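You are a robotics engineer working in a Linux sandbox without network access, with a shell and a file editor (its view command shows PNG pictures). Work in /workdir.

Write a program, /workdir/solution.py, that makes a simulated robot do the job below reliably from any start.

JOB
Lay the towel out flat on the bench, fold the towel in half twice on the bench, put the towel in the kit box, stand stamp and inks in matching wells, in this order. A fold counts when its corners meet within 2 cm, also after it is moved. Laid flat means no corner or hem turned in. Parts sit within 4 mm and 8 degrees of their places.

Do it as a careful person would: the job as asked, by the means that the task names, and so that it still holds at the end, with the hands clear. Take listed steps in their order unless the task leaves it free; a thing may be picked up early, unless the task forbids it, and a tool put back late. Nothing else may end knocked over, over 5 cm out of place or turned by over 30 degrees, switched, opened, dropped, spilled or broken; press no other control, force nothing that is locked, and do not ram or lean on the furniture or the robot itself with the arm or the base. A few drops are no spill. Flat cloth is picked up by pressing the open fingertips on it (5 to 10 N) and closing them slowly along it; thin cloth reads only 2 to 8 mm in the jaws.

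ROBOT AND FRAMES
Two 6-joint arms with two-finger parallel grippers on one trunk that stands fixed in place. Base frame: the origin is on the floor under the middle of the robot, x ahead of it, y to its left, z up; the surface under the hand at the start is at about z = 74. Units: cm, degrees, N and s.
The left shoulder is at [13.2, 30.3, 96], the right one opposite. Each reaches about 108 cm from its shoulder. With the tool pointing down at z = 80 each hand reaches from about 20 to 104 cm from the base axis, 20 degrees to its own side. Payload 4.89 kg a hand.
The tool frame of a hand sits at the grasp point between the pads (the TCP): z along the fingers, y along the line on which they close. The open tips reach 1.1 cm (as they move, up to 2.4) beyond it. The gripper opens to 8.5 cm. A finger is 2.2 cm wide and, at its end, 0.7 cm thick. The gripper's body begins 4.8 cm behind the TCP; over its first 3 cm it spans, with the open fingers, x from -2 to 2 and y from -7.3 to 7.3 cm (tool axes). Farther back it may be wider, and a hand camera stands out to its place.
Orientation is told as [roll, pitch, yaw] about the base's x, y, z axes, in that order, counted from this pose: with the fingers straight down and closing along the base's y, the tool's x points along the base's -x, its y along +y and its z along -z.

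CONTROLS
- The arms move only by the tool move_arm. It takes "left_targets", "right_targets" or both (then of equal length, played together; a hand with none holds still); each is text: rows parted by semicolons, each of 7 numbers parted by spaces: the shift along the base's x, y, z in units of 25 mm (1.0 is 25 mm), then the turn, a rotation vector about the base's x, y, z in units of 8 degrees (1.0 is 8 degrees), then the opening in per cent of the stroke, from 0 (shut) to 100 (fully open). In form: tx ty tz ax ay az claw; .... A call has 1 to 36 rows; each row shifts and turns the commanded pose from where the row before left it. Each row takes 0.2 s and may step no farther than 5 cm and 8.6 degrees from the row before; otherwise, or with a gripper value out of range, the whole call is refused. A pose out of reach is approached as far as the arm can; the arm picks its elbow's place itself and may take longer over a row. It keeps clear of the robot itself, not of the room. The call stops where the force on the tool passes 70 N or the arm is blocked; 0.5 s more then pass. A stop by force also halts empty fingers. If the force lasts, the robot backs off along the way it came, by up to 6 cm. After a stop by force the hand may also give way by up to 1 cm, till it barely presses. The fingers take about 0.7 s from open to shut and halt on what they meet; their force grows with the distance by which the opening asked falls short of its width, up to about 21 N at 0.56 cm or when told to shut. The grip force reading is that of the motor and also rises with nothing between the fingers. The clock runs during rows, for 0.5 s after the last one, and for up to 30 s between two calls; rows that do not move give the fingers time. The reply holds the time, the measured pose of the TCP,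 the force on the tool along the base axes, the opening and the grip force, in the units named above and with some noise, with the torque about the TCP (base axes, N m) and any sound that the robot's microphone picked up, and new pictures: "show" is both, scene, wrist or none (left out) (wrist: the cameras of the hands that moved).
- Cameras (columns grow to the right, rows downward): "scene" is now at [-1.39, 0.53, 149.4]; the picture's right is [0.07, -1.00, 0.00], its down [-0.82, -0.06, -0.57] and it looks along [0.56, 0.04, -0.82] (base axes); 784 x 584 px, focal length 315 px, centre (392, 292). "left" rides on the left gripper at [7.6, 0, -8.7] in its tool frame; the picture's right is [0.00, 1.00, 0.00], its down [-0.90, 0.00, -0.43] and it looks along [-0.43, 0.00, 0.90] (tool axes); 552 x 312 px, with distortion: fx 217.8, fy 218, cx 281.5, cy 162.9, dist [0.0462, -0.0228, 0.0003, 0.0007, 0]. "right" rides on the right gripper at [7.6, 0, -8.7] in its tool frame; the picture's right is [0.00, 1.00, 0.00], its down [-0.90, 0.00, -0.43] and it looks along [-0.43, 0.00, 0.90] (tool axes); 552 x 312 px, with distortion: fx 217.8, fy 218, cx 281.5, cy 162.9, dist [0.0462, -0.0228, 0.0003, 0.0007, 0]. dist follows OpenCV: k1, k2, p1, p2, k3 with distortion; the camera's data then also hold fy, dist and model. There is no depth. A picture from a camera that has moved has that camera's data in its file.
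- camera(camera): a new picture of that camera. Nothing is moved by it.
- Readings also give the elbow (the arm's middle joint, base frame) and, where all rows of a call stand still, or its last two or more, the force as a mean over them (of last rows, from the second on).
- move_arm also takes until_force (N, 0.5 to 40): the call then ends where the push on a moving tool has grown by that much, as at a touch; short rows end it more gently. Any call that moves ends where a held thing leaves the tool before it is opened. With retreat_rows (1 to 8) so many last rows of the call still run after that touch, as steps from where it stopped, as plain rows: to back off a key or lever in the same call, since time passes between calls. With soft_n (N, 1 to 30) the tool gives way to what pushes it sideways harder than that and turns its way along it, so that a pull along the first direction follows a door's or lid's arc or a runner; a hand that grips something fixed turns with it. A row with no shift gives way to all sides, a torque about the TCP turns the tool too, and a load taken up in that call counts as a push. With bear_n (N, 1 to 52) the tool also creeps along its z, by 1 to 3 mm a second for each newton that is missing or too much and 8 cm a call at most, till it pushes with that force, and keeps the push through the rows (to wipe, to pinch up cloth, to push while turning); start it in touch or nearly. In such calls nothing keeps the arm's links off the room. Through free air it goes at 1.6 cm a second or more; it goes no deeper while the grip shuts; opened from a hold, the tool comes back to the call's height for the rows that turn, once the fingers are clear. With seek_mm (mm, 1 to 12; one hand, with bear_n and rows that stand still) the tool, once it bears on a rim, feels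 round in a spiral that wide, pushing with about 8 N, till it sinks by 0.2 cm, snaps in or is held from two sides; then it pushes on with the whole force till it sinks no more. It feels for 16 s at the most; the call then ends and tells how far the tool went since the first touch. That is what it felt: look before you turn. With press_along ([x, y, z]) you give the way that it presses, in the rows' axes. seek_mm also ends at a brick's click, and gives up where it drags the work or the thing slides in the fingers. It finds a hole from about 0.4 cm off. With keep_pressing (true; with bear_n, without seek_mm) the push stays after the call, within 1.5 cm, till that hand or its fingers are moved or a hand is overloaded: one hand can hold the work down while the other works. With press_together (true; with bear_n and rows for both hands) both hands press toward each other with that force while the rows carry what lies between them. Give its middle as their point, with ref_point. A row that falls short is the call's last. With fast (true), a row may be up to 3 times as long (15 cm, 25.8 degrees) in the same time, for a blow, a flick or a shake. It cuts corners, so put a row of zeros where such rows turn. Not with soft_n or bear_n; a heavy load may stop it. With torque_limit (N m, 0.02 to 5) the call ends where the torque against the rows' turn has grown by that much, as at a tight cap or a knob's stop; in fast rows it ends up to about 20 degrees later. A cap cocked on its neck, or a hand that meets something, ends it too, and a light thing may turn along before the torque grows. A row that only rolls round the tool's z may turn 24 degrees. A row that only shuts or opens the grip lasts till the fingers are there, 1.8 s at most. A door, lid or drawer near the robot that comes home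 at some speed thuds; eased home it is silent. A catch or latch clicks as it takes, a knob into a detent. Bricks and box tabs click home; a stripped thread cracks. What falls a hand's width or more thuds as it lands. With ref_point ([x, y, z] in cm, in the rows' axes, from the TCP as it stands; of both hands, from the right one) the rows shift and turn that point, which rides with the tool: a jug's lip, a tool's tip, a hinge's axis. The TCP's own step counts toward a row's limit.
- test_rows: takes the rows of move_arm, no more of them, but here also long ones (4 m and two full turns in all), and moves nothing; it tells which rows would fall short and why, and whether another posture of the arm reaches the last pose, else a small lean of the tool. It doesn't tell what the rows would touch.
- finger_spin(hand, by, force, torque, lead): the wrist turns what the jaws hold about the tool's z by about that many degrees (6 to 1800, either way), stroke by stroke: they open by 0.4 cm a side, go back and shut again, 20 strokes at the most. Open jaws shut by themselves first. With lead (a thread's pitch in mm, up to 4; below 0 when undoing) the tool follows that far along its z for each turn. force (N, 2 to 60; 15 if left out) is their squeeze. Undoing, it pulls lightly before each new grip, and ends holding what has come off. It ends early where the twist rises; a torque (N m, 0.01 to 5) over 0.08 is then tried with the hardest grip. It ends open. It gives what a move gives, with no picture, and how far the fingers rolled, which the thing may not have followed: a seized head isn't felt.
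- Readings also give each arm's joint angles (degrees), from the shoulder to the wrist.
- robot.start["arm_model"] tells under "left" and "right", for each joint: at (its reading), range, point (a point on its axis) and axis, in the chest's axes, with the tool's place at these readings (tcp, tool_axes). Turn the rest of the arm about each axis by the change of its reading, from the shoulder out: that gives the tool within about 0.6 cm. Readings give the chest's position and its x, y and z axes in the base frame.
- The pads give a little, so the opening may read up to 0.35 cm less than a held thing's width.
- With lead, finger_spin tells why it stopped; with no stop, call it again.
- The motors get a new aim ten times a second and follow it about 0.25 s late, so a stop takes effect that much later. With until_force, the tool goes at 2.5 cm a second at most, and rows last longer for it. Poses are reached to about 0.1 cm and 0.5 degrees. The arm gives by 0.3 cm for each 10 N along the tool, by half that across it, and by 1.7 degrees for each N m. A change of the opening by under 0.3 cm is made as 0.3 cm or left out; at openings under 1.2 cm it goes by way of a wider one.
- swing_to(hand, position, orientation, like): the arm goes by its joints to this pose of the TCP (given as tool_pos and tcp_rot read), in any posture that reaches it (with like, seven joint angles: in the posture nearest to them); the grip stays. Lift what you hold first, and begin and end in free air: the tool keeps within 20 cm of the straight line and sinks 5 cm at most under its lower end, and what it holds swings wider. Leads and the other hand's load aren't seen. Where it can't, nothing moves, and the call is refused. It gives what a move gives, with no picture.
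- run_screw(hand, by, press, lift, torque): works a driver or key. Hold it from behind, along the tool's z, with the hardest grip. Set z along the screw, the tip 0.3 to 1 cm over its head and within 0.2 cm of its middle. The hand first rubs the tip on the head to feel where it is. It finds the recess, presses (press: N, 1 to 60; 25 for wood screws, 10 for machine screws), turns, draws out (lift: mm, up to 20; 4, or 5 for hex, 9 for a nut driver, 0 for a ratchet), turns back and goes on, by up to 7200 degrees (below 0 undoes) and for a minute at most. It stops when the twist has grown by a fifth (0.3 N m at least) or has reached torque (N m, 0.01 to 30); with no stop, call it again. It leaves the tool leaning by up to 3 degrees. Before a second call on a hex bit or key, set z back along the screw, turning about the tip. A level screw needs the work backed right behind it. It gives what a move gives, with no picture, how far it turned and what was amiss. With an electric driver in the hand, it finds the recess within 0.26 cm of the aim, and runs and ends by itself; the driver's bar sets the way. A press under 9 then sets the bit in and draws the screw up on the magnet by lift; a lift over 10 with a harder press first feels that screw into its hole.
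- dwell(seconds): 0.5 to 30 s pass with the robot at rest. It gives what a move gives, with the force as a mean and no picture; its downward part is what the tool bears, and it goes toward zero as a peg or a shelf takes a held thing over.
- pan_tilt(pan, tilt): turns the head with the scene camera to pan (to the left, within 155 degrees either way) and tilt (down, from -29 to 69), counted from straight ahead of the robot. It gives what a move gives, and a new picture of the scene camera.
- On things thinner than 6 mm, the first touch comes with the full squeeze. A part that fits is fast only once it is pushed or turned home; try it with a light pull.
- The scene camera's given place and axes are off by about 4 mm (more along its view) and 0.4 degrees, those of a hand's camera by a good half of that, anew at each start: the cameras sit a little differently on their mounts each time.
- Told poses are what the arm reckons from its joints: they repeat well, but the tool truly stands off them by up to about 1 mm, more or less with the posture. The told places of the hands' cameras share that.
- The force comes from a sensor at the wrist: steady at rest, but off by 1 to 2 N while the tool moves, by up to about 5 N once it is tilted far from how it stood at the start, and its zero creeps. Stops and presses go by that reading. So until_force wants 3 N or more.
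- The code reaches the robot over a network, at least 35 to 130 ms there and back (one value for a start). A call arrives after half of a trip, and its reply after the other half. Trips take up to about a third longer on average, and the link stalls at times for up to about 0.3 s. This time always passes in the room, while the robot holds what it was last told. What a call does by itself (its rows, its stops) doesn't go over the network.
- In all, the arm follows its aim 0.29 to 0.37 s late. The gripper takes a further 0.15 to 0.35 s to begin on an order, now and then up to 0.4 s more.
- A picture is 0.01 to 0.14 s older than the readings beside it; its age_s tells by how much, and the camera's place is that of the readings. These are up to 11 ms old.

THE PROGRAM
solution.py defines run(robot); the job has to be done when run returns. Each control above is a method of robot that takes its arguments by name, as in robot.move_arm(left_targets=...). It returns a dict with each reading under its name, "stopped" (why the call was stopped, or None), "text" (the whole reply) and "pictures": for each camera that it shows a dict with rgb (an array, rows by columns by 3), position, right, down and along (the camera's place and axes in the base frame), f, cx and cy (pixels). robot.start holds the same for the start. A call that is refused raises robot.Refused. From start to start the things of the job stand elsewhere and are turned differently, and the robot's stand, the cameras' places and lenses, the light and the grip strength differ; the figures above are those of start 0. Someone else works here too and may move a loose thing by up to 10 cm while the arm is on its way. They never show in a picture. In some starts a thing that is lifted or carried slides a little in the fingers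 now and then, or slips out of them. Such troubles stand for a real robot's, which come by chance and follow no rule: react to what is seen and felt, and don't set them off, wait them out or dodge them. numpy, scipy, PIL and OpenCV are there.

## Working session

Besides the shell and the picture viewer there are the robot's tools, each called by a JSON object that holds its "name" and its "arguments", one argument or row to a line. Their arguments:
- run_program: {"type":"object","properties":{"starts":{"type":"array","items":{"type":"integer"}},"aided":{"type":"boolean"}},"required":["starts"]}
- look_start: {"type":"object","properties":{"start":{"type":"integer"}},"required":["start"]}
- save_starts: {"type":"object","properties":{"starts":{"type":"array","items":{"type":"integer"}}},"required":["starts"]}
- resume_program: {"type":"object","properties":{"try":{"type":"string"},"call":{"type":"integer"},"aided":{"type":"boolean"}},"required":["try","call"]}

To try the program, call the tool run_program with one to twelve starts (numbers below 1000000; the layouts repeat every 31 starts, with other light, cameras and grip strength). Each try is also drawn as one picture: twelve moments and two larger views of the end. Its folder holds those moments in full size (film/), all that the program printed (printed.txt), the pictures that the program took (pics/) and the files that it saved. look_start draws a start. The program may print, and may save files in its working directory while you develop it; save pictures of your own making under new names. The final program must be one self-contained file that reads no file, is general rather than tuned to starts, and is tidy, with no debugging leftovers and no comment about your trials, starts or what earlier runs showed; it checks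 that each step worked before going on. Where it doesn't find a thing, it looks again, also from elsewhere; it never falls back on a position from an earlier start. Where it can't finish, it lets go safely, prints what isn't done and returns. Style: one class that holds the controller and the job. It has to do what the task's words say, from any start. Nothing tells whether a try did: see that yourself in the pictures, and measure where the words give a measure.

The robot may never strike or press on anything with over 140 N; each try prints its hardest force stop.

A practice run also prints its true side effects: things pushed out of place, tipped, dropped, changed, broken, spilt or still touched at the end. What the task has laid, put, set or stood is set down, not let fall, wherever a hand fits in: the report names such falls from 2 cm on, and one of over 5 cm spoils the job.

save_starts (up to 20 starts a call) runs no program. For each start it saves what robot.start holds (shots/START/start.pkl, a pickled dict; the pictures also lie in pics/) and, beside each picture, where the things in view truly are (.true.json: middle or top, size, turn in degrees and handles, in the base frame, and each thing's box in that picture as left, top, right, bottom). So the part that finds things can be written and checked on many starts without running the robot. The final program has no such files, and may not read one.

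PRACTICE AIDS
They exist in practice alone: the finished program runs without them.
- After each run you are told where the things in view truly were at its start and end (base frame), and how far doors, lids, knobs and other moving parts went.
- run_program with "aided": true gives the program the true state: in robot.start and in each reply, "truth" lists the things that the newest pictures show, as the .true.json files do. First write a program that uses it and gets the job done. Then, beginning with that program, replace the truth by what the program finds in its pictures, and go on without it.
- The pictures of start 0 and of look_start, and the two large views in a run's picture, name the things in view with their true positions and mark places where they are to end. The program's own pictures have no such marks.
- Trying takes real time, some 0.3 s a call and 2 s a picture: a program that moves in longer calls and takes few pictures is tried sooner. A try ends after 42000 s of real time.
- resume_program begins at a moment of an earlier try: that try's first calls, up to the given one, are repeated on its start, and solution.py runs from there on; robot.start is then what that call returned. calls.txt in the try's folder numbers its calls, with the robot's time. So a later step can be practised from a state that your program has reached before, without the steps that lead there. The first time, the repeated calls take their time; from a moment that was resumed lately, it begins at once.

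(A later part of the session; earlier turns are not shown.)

{"name": "run_program", "arguments": {
  "starts": [0,3,4,7,9,12,15,16,17,22,26,29],
  "aided": true
}}

```text
start 0: the program ran to its end; ended at 1065 s after 440 calls; force stops 0; side effects: none; picture: runs/034_start0/film.png
truly, at the start (base frame, cm): towel middle [58.6, 82.1, 76.2], its own corners [[53.9, 94.4, 74.1], [63.9, 83.2, 74.1], [48.6, 74.0, 74.4], [61.6, 92.4, 74.1]], 18% lying open; bench top [67.3, 15.5, 74.0], turned -90.0 degrees; kit box top [43.8, 23.8, 74.5], turned -90.0 degrees; dot stamp middle [47.8, -0.6, 77.6], turned -175.0 degrees; red ink pot middle [54.4, -0.1, 76.9], turned -85.0 degrees; yellow ink pot middle [41.2, -1.1, 76.9], turned -85.0 degrees; green ink pot middle [34.6, -1.6, 76.9], turned -85.0 degrees; blue ink pot middle [60.9, 0.5, 76.9], turned -85.0 degrees; ink tray middle [47.8, -0.6, 74.5], turned -85.0 degrees; kit box middle [43.8, 20.5, 75.8], turned -90.0 degrees
truly, at the end (base frame, cm): towel middle [83.7, -1.4, 74.1], its own corners [[101.5, 21.0, 74.1], [96.6, -22.1, 74.3], [65.6, -23.7, 74.9], [67.5, 23.2, 74.4]], 97% lying open; bench top [67.3, 15.5, 74.0], turned -90.0 degrees; kit box top [43.8, 23.8, 74.5], turned -90.0 degrees; dot stamp middle [47.8, -0.6, 77.6], turned -175.0 degrees; red ink pot middle [54.4, -0.1, 76.9], turned -85.0 degrees; yellow ink pot middle [41.2, -1.1, 76.9], turned -85.0 degrees; green ink pot middle [34.6, -1.6, 76.9], turned -85.0 degrees; blue ink pot middle [60.9, 0.5, 76.9], turned -85.0 degrees; yellow t-shirt middle [62.0, -42.5, 76.2], its own corners (two of the hem, then the upper outer ends) [[56.9, -44.8, 74.3], [62.4, -41.9, 74.2], [65.2, -48.7, 74.1], [57.6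, -31.0, 74.1]], the middle of its top edge [66.5, -39.0, 74.2], 22% lying open
EXC d self.state['time']>1050: raise Late()
                                                   ^^^^^^^^^^^^
<run_path>.Late

start 3: the program ran to its end; ended at 1055 s after 439 calls; force stops 1, the hardest at 70 N; side effects: none; picture: runs/034_start3/film.png
truly, at the start (base frame, cm): towel middle [79.0, 38.4, 76.7], its own corners [[74.9, 51.4, 74.1], [85.2, 40.2, 74.1], [67.4, 31.9, 74.1], [78.8, 51.9, 77.3]], 17% lying open; bench top [82.3, -19.5, 74.0], turned -90.0 degrees; kit box top [58.8, -11.2, 74.5], turned -90.0 degrees; dot stamp middle [59.2, -36.7, 77.8], turned 178.0 degrees; red ink pot middle [67.3, -35.8, 76.9], turned -55.0 degrees; yellow ink pot middle [53.2, -38.3, 76.9], turned -82.0 degrees; green ink pot middle [46.7, -39.2, 76.9], turned -82.0 degrees; blue ink pot middle [72.8, -35.6, 76.9], turned -82.0 degrees; ink tray middle [59.8, -37.4, 74.5], turned -82.0 degrees; kit box middle [58.8, -14.5, 75.8], turned -90.0 degrees
truly, at the end (base frame, cm): towel middle [63.1, 27.5, 74.1], its own corners [[70.3, 0.2, 74.1], [84.5, 41.2, 74.1], [56.1, 55.5, 75.3], [38.8, 12.4, 75.7]], 99% lying open; bench top [82.3, -19.5, 74.0], turned -90.0 degrees; kit box top [58.8, -11.1, 74.5], turned -90.0 degrees; dot stamp middle [59.2, -36.7, 77.8], turned 178.0 degrees; red ink pot middle [67.3, -35.8, 76.9], turned -55.0 degrees; yellow ink pot middle [53.2, -38.3, 76.9], turned -82.0 degrees; blue ink pot middle [72.8, -35.6, 76.9], turned -82.0 degrees; kit box middle [58.8, -14.4, 75.8], turned -90.0 degrees
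EXC d self.state['time']>1050: raise Late()
                                                   ^^^^^^^^^^^^
<run_path>.Late

start 4: the program ran to its end; ended at 1081 s after 447 calls; force stops 0; side effects: none; picture: runs/034_start4/film.png
truly, at the start (base frame, cm): towel middle [75.1, 41.6, 76.3], its own corners [[68.3, 52.7, 74.1], [80.9, 44.3, 74.1], [68.9, 32.4, 74.1], [69.4, 52.3, 74.3]], 17% lying open; bench top [87.3, -14.5, 74.0], turned -90.0 degrees; kit box top [63.8, -6.2, 74.5], turned -90.0 degrees; dot stamp middle [68.7, -31.5, 77.6], turned -172.0 degrees; red ink pot middle [75.2, -30.6, 76.9], turned -82.0 degrees; yellow ink pot middle [62.2, -32.4, 76.9], turned -82.0 degrees; green ink pot middle [55.6, -33.3, 76.9], turned -82.0 degrees; blue ink pot middle [81.8, -29.7, 76.9], turned -82.0 degrees; ink tray middle [68.7, -31.5, 74.5], turned -82.0 degrees; kit box middle [63.8, -9.5, 75.8], turned -90.0 degrees
truly, at the end (base frame, cm): towel middle [64.0, 34.0, 74.7], its own corners [[51.8, 55.5, 75.5], [53.2, 17.1, 75.3], [85.4, 19.5, 77.5], [63.7, 31.5, 75.3]], 42% lying open; bench top [87.3, -14.5, 74.0], turned -90.0 degrees; kit box top [63.7, -6.3, 74.5], turned -90.0 degrees; dot stamp middle [68.7, -31.5, 77.6], turned -172.0 degrees; red ink pot middle [75.2, -30.6, 76.9], turned -82.0 degrees; yellow ink pot middle [62.2, -32.4, 76.9], turned -82.0 degrees; blue ink pot middle [81.8, -29.7, 76.9], turned -82.0 degrees; kit box middle [63.8, -9.6, 75.8], turned -90.0 degrees
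EXC d self.state['time']>1050: raise Late()
                                                   ^^^^^^^^^^^^
<run_path>.Late

start 7: the program ran to its end; ended at 850 s after 345 calls; force stops 0; side effects: none; picture: runs/034_start7/film.png
truly, at the start (base frame, cm): towel middle [60.6, 33.3, 76.6], its own corners [[58.7, 46.6, 74.1], [66.7, 32.7, 74.1], [50.8, 26.0, 74.1], [65.0, 42.7, 76.1]], 16% lying open; bench top [77.3, -24.5, 74.0], turned -90.0 degrees; kit box top [53.8, -16.2, 74.5], turned -90.0 degrees; dot stamp middle [56.8, -43.5, 77.6], turned -176.0 degrees; red ink pot middle [63.4, -43.1, 76.9], turned -86.0 degrees; yellow ink pot middle [50.3, -44.0, 76.9], turned -86.0 degrees; green ink pot middle [43.7, -44.4, 76.9], turned -86.0 degrees; blue ink pot middle [70.0, -42.6, 76.9], turned -86.0 degrees; ink tray middle [56.8, -43.5, 74.5], turned -86.0 degrees; kit box middle [53.8, -19.5, 75.8], turned -90.0 degrees; yellow t-shirt middle [72.0, -82.5, 76.2], its own corners (two of the hem, then the upper outer ends) [[67.0, -84.8, 74.3], [72.4, -81.9, 74.2], [75.3, -88.7, 74.1], [67.6, -71.0, 74.1]], the middle of its top edge [76.6, -79.0, 74.2], 22% lying open
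truly, at the end (base frame, cm): towel middle [53.9, -16.2, 75.0], its own corners [[64.7, -8.1, 75.2], [65.6, -8.9, 75.2], [65.2, -8.6, 75.1], [66.5, -9.7, 74.7]], 25% lying open; bench top [77.3, -24.5, 74.0], turned -90.0 degrees; kit box top [53.8, -16.2, 74.5], turned -90.0 degrees; dot stamp middle [56.8, -43.5, 77.6], turned -176.0 degrees; red ink pot middle [63.4, -43.1, 76.9], turned -86.0 degrees; yellow ink pot middle [50.3, -44.0, 76.9], turned -86.0 degrees; green ink pot middle [43.7, -44.4, 76.9], turned -86.0 degrees; blue ink pot middle [70.0, -42.6, 76.9], turned -86.0 degrees; kit box middle [53.8, -19.5, 75.8], turned -90.0 degrees; ink tray middle [56.8, -43.5, 74.5], turned -86.0 degrees

start 9: the program ran to its end; ended at 1140 s after 500 calls; force stops 0; side effects: none; picture: runs/034_start9/film.png
truly, at the start (base frame, cm): towel middle [85.5, 32.2, 76.3], its own corners [[83.5, 45.6, 74.1], [91.1, 31.8, 74.1], [71.7, 26.9, 74.1], [89.0, 45.1, 74.7]], 20% lying open; bench top [92.3, -29.5, 74.0], turned -90.0 degrees; kit box top [68.8, -21.2, 74.5], turned -90.0 degrees; dot stamp middle [72.2, -46.4, 77.6], turned -174.0 degrees; red ink pot middle [78.7, -45.6, 76.9], turned -84.0 degrees; yellow ink pot middle [65.6, -47.1, 76.9], turned -84.0 degrees; green ink pot middle [59.1, -47.8, 76.9], turned -84.0 degrees; blue ink pot middle [85.3, -44.9, 76.9], turned -84.0 degrees; kit box middle [68.8, -24.5, 75.8], turned -90.0 degrees; ink tray middle [72.2, -46.4, 74.5], turned -84.0 degrees
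truly, at the end (base frame, cm): towel middle [68.2, -21.2, 75.0], its own corners [[78.7, -11.7, 74.6], [75.4, -14.2, 75.2], [80.9, -13.0, 74.6], [77.9, -11.7, 74.8]], 26% lying open; bench top [92.3, -29.5, 74.0], turned -90.0 degrees; kit box top [68.7, -21.6, 74.5], turned -89.0 degrees; dot stamp middle [72.2, -46.4, 77.6], turned -174.0 degrees; red ink pot middle [78.7, -45.6, 76.9], turned -84.0 degrees; yellow ink pot middle [65.6, -47.1, 76.9], turned -84.0 degrees; green ink pot middle [59.1, -47.8, 76.9], turned -84.0 degrees; blue ink pot middle [85.3, -44.9, 76.9], turned -84.0 degrees; kit box middle [68.7, -24.9, 75.8], turned -89.0 degrees; ink tray middle [72.2, -46.4, 74.5], turned -84.0 degrees

start 12: the program ran to its end; ended at 1087 s after 480 calls; force stops 0; side effects: none; picture: runs/034_start12/film.png
truly, at the start (base frame, cm): towel middle [57.1, 67.9, 76.3], its own corners [[51.2, 80.2, 74.1], [62.8, 69.7, 74.1], [49.2, 58.2, 74.5], [58.3, 79.4, 75.4]], 19% lying open; bench top [62.3, 10.5, 74.0], turned -90.0 degrees; kit box top [38.8, 18.8, 74.5], turned -90.0 degrees; dot stamp middle [40.7, -8.0, 77.6], turned -177.0 degrees; red ink pot middle [47.3, -7.6, 76.9], turned -87.0 degrees; yellow ink pot middle [34.1, -8.3, 76.9], turned -87.0 degrees; green ink pot middle [27.5, -8.6, 76.9], turned -87.0 degrees; blue ink pot middle [53.9, -7.3, 76.9], turned -87.0 degrees; kit box middle [38.8, 15.5, 75.8], turned -90.0 degrees; ink tray middle [40.7, -8.0, 74.5], turned -87.0 degrees
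truly, at the end (base frame, cm): towel middle [68.8, 4.2, 74.7], its own corners [[63.0, 7.2, 74.1], [69.6, -23.9, 74.1], [71.9, -3.2, 74.1], [65.5, 30.3, 75.9]], 68% lying open; bench top [62.3, 10.5, 74.0], turned -90.0 degrees; dot stamp middle [40.7, -8.0, 77.6], turned -177.0 degrees; red ink pot middle [47.3, -7.6, 76.9], turned -87.0 degrees; yellow ink pot middle [34.1, -8.3, 76.9], turned -87.0 degrees; green ink pot middle [27.5, -8.6, 76.9], turned -87.0 degrees; blue ink pot middle [53.9, -7.3, 76.9], turned -87.0 degrees; yellow t-shirt middle [57.0, -47.5, 76.2], its own corners (two of the hem, then the upper outer ends) [[51.9, -49.8, 74.3], [57.4, -46.9, 74.2], [60.2, -53.7, 74.1], [52.6, -36.0, 74.1]], the middle of its top edge [61.5, -44.0, 74.2], 22% lying open; ink tray middle [40.7, -8.0, 74.5], turned -87.0 degrees
EXC d self.state['time']>1050: raise Late()
                                                   ^^^^^^^^^^^^
<run_path>.Late

start 15: the program ran to its end; ended at 1078 s after 457 calls; force stops 0; side effects: none; picture: runs/034_start15/film.png
truly, at the start (base frame, cm): towel middle [83.3, 38.6, 76.4], its own corners [[79.0, 51.1, 74.1], [89.6, 38.7, 74.1], [69.8, 28.1, 74.1], [82.5, 49.4, 75.8]], 16% lying open; bench top [97.3, -24.5, 74.0], turned -90.0 degrees; kit box top [73.8, -16.2, 74.5], turned -90.0 degrees; dot stamp middle [74.3, -44.1, 77.6], turned -176.0 degrees; red ink pot middle [80.9, -43.7, 76.9], turned -86.0 degrees; yellow ink pot middle [67.7, -44.6, 76.9], turned -86.0 degrees; green ink pot middle [61.1, -45.1, 76.9], turned -86.0 degrees; blue ink pot middle [87.5, -43.2, 76.9], turned -86.0 degrees; ink tray middle [74.3, -44.1, 74.5], turned -86.0 degrees; kit box middle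 [73.8, -19.5, 75.8], turned -90.0 degrees
truly, at the end (base frame, cm): towel middle [78.3, 24.2, 74.1], its own corners [[90.2, 50.4, 74.1], [99.0, 5.5, 75.2], [66.6, -2.6, 75.1], [58.3, 42.0, 76.6]], 99% lying open; kit box top [73.8, -16.2, 74.5], turned -90.0 degrees; dot stamp middle [74.3, -44.1, 77.6], turned -176.0 degrees; red ink pot middle [80.9, -43.7, 76.9], turned -86.0 degrees; yellow ink pot middle [67.7, -44.6, 76.9], turned -86.0 degrees; green ink pot middle [61.1, -45.1, 76.9], turned -86.0 degrees; blue ink pot middle [87.5, -43.2, 76.9], turned -86.0 degrees; kit box middle [73.8, -19.5, 75.8], turned -90.0 degrees
EXC d self.state['time']>1050: raise Late()
                                                   ^^^^^^^^^^^^
<run_path>.Late

start 16: the program ran to its end; ended at 894 s after 413 calls; force stops 0; side effects: none; picture: runs/034_start16/film.png
truly, at the start (base frame, cm): towel middle [68.4, 85.1, 77.0], its own corners [[62.0, 96.3, 74.1], [74.4, 87.3, 74.1], [59.4, 74.8, 74.1], [69.8, 95.5, 79.1]], 14% lying open; bench top [72.3, 20.5, 74.0], turned -90.0 degrees; kit box top [48.8, 28.8, 74.5], turned -90.0 degrees; dot stamp middle [53.6, 0.7, 77.6], turned 176.0 degrees; red ink pot middle [60.2, 0.2, 76.9], turned -94.0 degrees; yellow ink pot middle [47.0, 1.2, 76.9], turned -94.0 degrees; green ink pot middle [40.4, 1.6, 76.9], turned -94.0 degrees; blue ink pot middle [66.8, -0.2, 76.9], turned -94.0 degrees; ink tray middle [53.6, 0.7, 74.5], turned -94.0 degrees; kit box middle [48.8, 25.5, 75.8], turned -90.0 degrees
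truly, at the end (base frame, cm): towel middle [46.1, 28.7, 74.9], its own corners [[57.3, 21.0, 75.0], [56.6, 20.3, 75.5], [58.2, 20.6, 76.0], [56.8, 21.2, 75.2]], 25% lying open; bench top [72.3, 20.5, 74.0], turned -90.0 degrees; kit box top [48.8, 28.8, 74.5], turned -90.0 degrees; dot stamp middle [53.6, 0.7, 77.6], turned 176.0 degrees; red ink pot middle [60.2, 0.2, 76.9], turned -94.0 degrees; yellow ink pot middle [47.0, 1.2, 76.9], turned -94.0 degrees; green ink pot middle [40.4, 1.6, 76.9], turned -94.0 degrees; blue ink pot middle [66.8, -0.2, 76.9], turned -94.0 degrees; kit box middle [48.8, 25.5, 75.8], turned -90.0 degrees; yellow t-shirt middle [67.0, -37.5, 76.2], its own corners (two of the hem, then the upper outer ends) [[61.9, -39.8, 74.3], [67.4, -36.9, 74.2], [70.2, -43.7, 74.1], [62.6, -26.0, 74.1]], the middle of its top edge [71.5, -34.0, 74.2], 22% lying open; ink tray middle [53.6, 0.7, 74.5], turned -94.0 degrees

start 17: the program ran to its end; ended at 1166 s after 499 calls; force stops 0; side effects: none; picture: runs/034_start17/film.png
truly, at the start (base frame, cm): towel middle [94.3, 36.6, 76.5], its own corners [[89.0, 48.9, 74.2], [100.1, 38.1, 74.1], [84.3, 32.8, 74.1], [95.1, 47.9, 77.5]], 19% lying open; bench top [102.3, -19.5, 74.0], turned -90.0 degrees; kit box top [78.8, -11.2, 74.5], turned -90.0 degrees; dot stamp middle [82.3, -36.9, 77.6], turned 173.0 degrees; red ink pot middle [88.9, -37.7, 76.9], turned -97.0 degrees; yellow ink pot middle [75.8, -36.0, 76.9], turned -97.0 degrees; green ink pot middle [69.3, -35.2, 76.9], turned -97.0 degrees; blue ink pot middle [95.2, -37.4, 76.9], turned -163.0 degrees; ink tray middle [82.3, -36.9, 74.5], turned -97.0 degrees; kit box middle [78.8, -14.5, 75.8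], turned -90.0 degrees
truly, at the end (base frame, cm): towel middle [75.9, 43.6, 74.6], its own corners [[74.9, 54.7, 74.4], [74.9, 55.5, 74.3], [71.1, 56.4, 74.2], [70.2, 55.3, 74.1]], 23% lying open; bench top [102.3, -19.5, 74.0], turned -90.0 degrees; kit box top [78.8, -11.2, 74.5], turned -90.0 degrees; dot stamp middle [82.3, -36.9, 77.6], turned 173.0 degrees; red ink pot middle [88.9, -37.7, 76.9], turned -97.0 degrees; yellow ink pot middle [75.8, -36.0, 76.9], turned -97.0 degrees; green ink pot middle [69.3, -35.2, 76.9], turned -97.0 degrees; blue ink pot middle [95.2, -37.4, 76.9], turned -163.0 degrees; kit box middle [78.8, -14.5, 75.8], turned -90.0 degrees; ink tray middle [82.3, -36.9, 74.5], turned -97.0 degrees

start 22: the program ran to its end; ended at 1061 s after 457 calls; force stops 0; side effects: none; picture: runs/034_start22/film.png
truly, at the start (base frame, cm): towel middle [74.1, 66.5, 76.9], its own corners [[65.5, 76.5, 74.1], [79.3, 69.9, 74.2], [66.8, 53.8, 74.1], [70.6, 76.8, 79.0]], 16% lying open; bench top [77.3, 10.5, 74.0], turned -90.0 degrees; kit box top [53.8, 18.8, 74.5], turned -90.0 degrees; dot stamp middle [54.7, -8.7, 77.6], turned 175.0 degrees; red ink pot middle [61.3, -9.2, 76.9], turned -95.0 degrees; yellow ink pot middle [48.2, -8.1, 76.9], turned -95.0 degrees; green ink pot middle [41.6, -7.6, 76.9], turned -95.0 degrees; blue ink pot middle [66.9, -8.7, 76.9], turned -12.0 degrees; ink tray middle [54.7, -8.7, 74.5], turned -95.0 degrees; kit box middle [53.8, 15.5, 75.8], turned -90.0 degrees
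truly, at the end (base frame, cm): towel middle [90.2, 2.3, 74.2], its own corners [[73.9, 25.8, 75.0], [72.5, -20.6, 75.0], [106.7, -21.8, 74.2], [107.6, 24.3, 75.4]], 99% lying open; bench top [77.3, 10.5, 74.0], turned -90.0 degrees; dot stamp middle [54.7, -8.7, 77.6], turned 175.0 degrees; red ink pot middle [61.3, -9.2, 76.9], turned -95.0 degrees; yellow ink pot middle [48.2, -8.1, 76.9], turned -95.0 degrees; green ink pot middle [41.6, -7.6, 76.9], turned -95.0 degrees; blue ink pot middle [66.9, -8.7, 76.9], turned -12.0 degrees
EXC d self.state['time']>1050: raise Late()
                                                   ^^^^^^^^^^^^
<run_path>.Late

start 26: the program ran to its end; ended at 1119 s after 469 calls; force stops 0; side effects: none; picture: runs/034_start26/film.png
truly, at the start (base frame, cm): towel middle [58.1, 37.4, 76.6], its own corners [[52.1, 49.3, 74.1], [64.3, 38.7, 74.1], [48.5, 27.5, 74.1], [56.6, 47.9, 75.9]], 17% lying open; bench top [72.3, -19.5, 74.0], turned -90.0 degrees; kit box top [48.8, -11.2, 74.5], turned -90.0 degrees; dot stamp middle [50.6, -39.1, 77.6], turned 180.0 degrees; red ink pot middle [57.2, -39.1, 76.9], turned -90.0 degrees; yellow ink pot middle [43.7, -40.0, 76.9], turned 153.0 degrees; green ink pot middle [37.4, -39.0, 76.9], turned -90.0 degrees; blue ink pot middle [63.8, -39.1, 76.9], turned -90.0 degrees; ink tray middle [50.6, -39.1, 74.5], turned -90.0 degrees; kit box middle [48.8, -14.5, 75.8], turned -90.0 degrees; yellow t-shirt middle [67.0, -77.5, 76.2], its own corners (two of the hem, then the upper outer ends) [[61.9, -79.8, 74.3], [67.4, -76.9, 74.2], [70.2, -83.7, 74.1], [62.6, -66.0, 74.1]], the middle of its top edge [71.5, -74.0, 74.2], 22% lying open
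truly, at the end (base frame, cm): towel middle [78.0, 24.9, 74.2], its own corners [[85.2, -2.0, 74.8], [98.1, 39.5, 74.1], [70.4, 51.5, 74.6], [56.5, 10.0, 76.0]], 94% lying open; bench top [72.3, -19.5, 74.0], turned -90.0 degrees; kit box top [48.8, -11.2, 74.5], turned -90.0 degrees; dot stamp middle [50.6, -39.1, 77.6], turned 180.0 degrees; red ink pot middle [57.2, -39.1, 76.9], turned -90.0 degrees; yellow ink pot middle [43.7, -40.0, 76.9], turned 153.0 degrees; green ink pot middle [37.4, -39.0, 76.9], turned -90.0 degrees; blue ink pot middle [63.8, -39.1, 76.9], turned -90.0 degrees; kit box middle [48.8, -14.5, 75.8], turned -90.0 degrees
EXC d self.state['time']>1050: raise Late()
                                                   ^^^^^^^^^^^^
<run_path>.Late

start 29: the program ran to its end; ended at 1240 s after 561 calls; force stops 0; side effects: none; picture: runs/034_start29/film.png
truly, at the start (base frame, cm): towel middle [75.5, 8.5, 76.5], its own corners [[66.1, 18.9, 74.1], [80.6, 13.0, 74.1], [66.6, -3.4, 74.1], [73.0, 19.3, 76.6]], 18% lying open; bench top [87.3, -54.5, 74.0], turned -90.0 degrees; kit box top [63.8, -46.2, 74.5], turned -90.0 degrees; dot stamp middle [68.6, -71.1, 77.6], turned -175.0 degrees; red ink pot middle [76.4, -71.1, 76.9], turned -84.0 degrees; yellow ink pot middle [62.0, -71.6, 76.9], turned -85.0 degrees; green ink pot middle [55.4, -72.2, 76.9], turned -85.0 degrees; blue ink pot middle [81.7, -70.1, 76.9], turned -85.0 degrees; kit box middle [63.8, -49.5, 75.8], turned -90.0 degrees; ink tray middle [68.6, -71.1, 74.5], turned -85.0 degrees
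truly, at the end (base frame, cm): towel middle [60.8, -46.9, 75.0], its own corners [[71.0, -38.0, 74.8], [72.4, -38.6, 74.6], [70.9, -37.4, 75.8], [71.5, -38.2, 74.8]], 26% lying open; bench top [87.3, -54.5, 74.0], turned -90.0 degrees; kit box top [63.5, -47.1, 74.5], turned -88.0 degrees; dot stamp middle [68.6, -71.1, 77.6], turned -175.0 degrees; red ink pot middle [76.4, -71.1, 76.9], turned -84.0 degrees; yellow ink pot middle [62.0, -71.6, 76.9], turned -85.0 degrees; green ink pot middle [55.4, -72.2, 76.9], turned -85.0 degrees; blue ink pot middle [81.7, -70.1, 76.9], turned -85.0 degrees; kit box middle [63.6, -50.4, 75.8], turned -88.0 degrees; ink tray middle [68.6, -71.1, 74.5], turned -85.0 degrees
```

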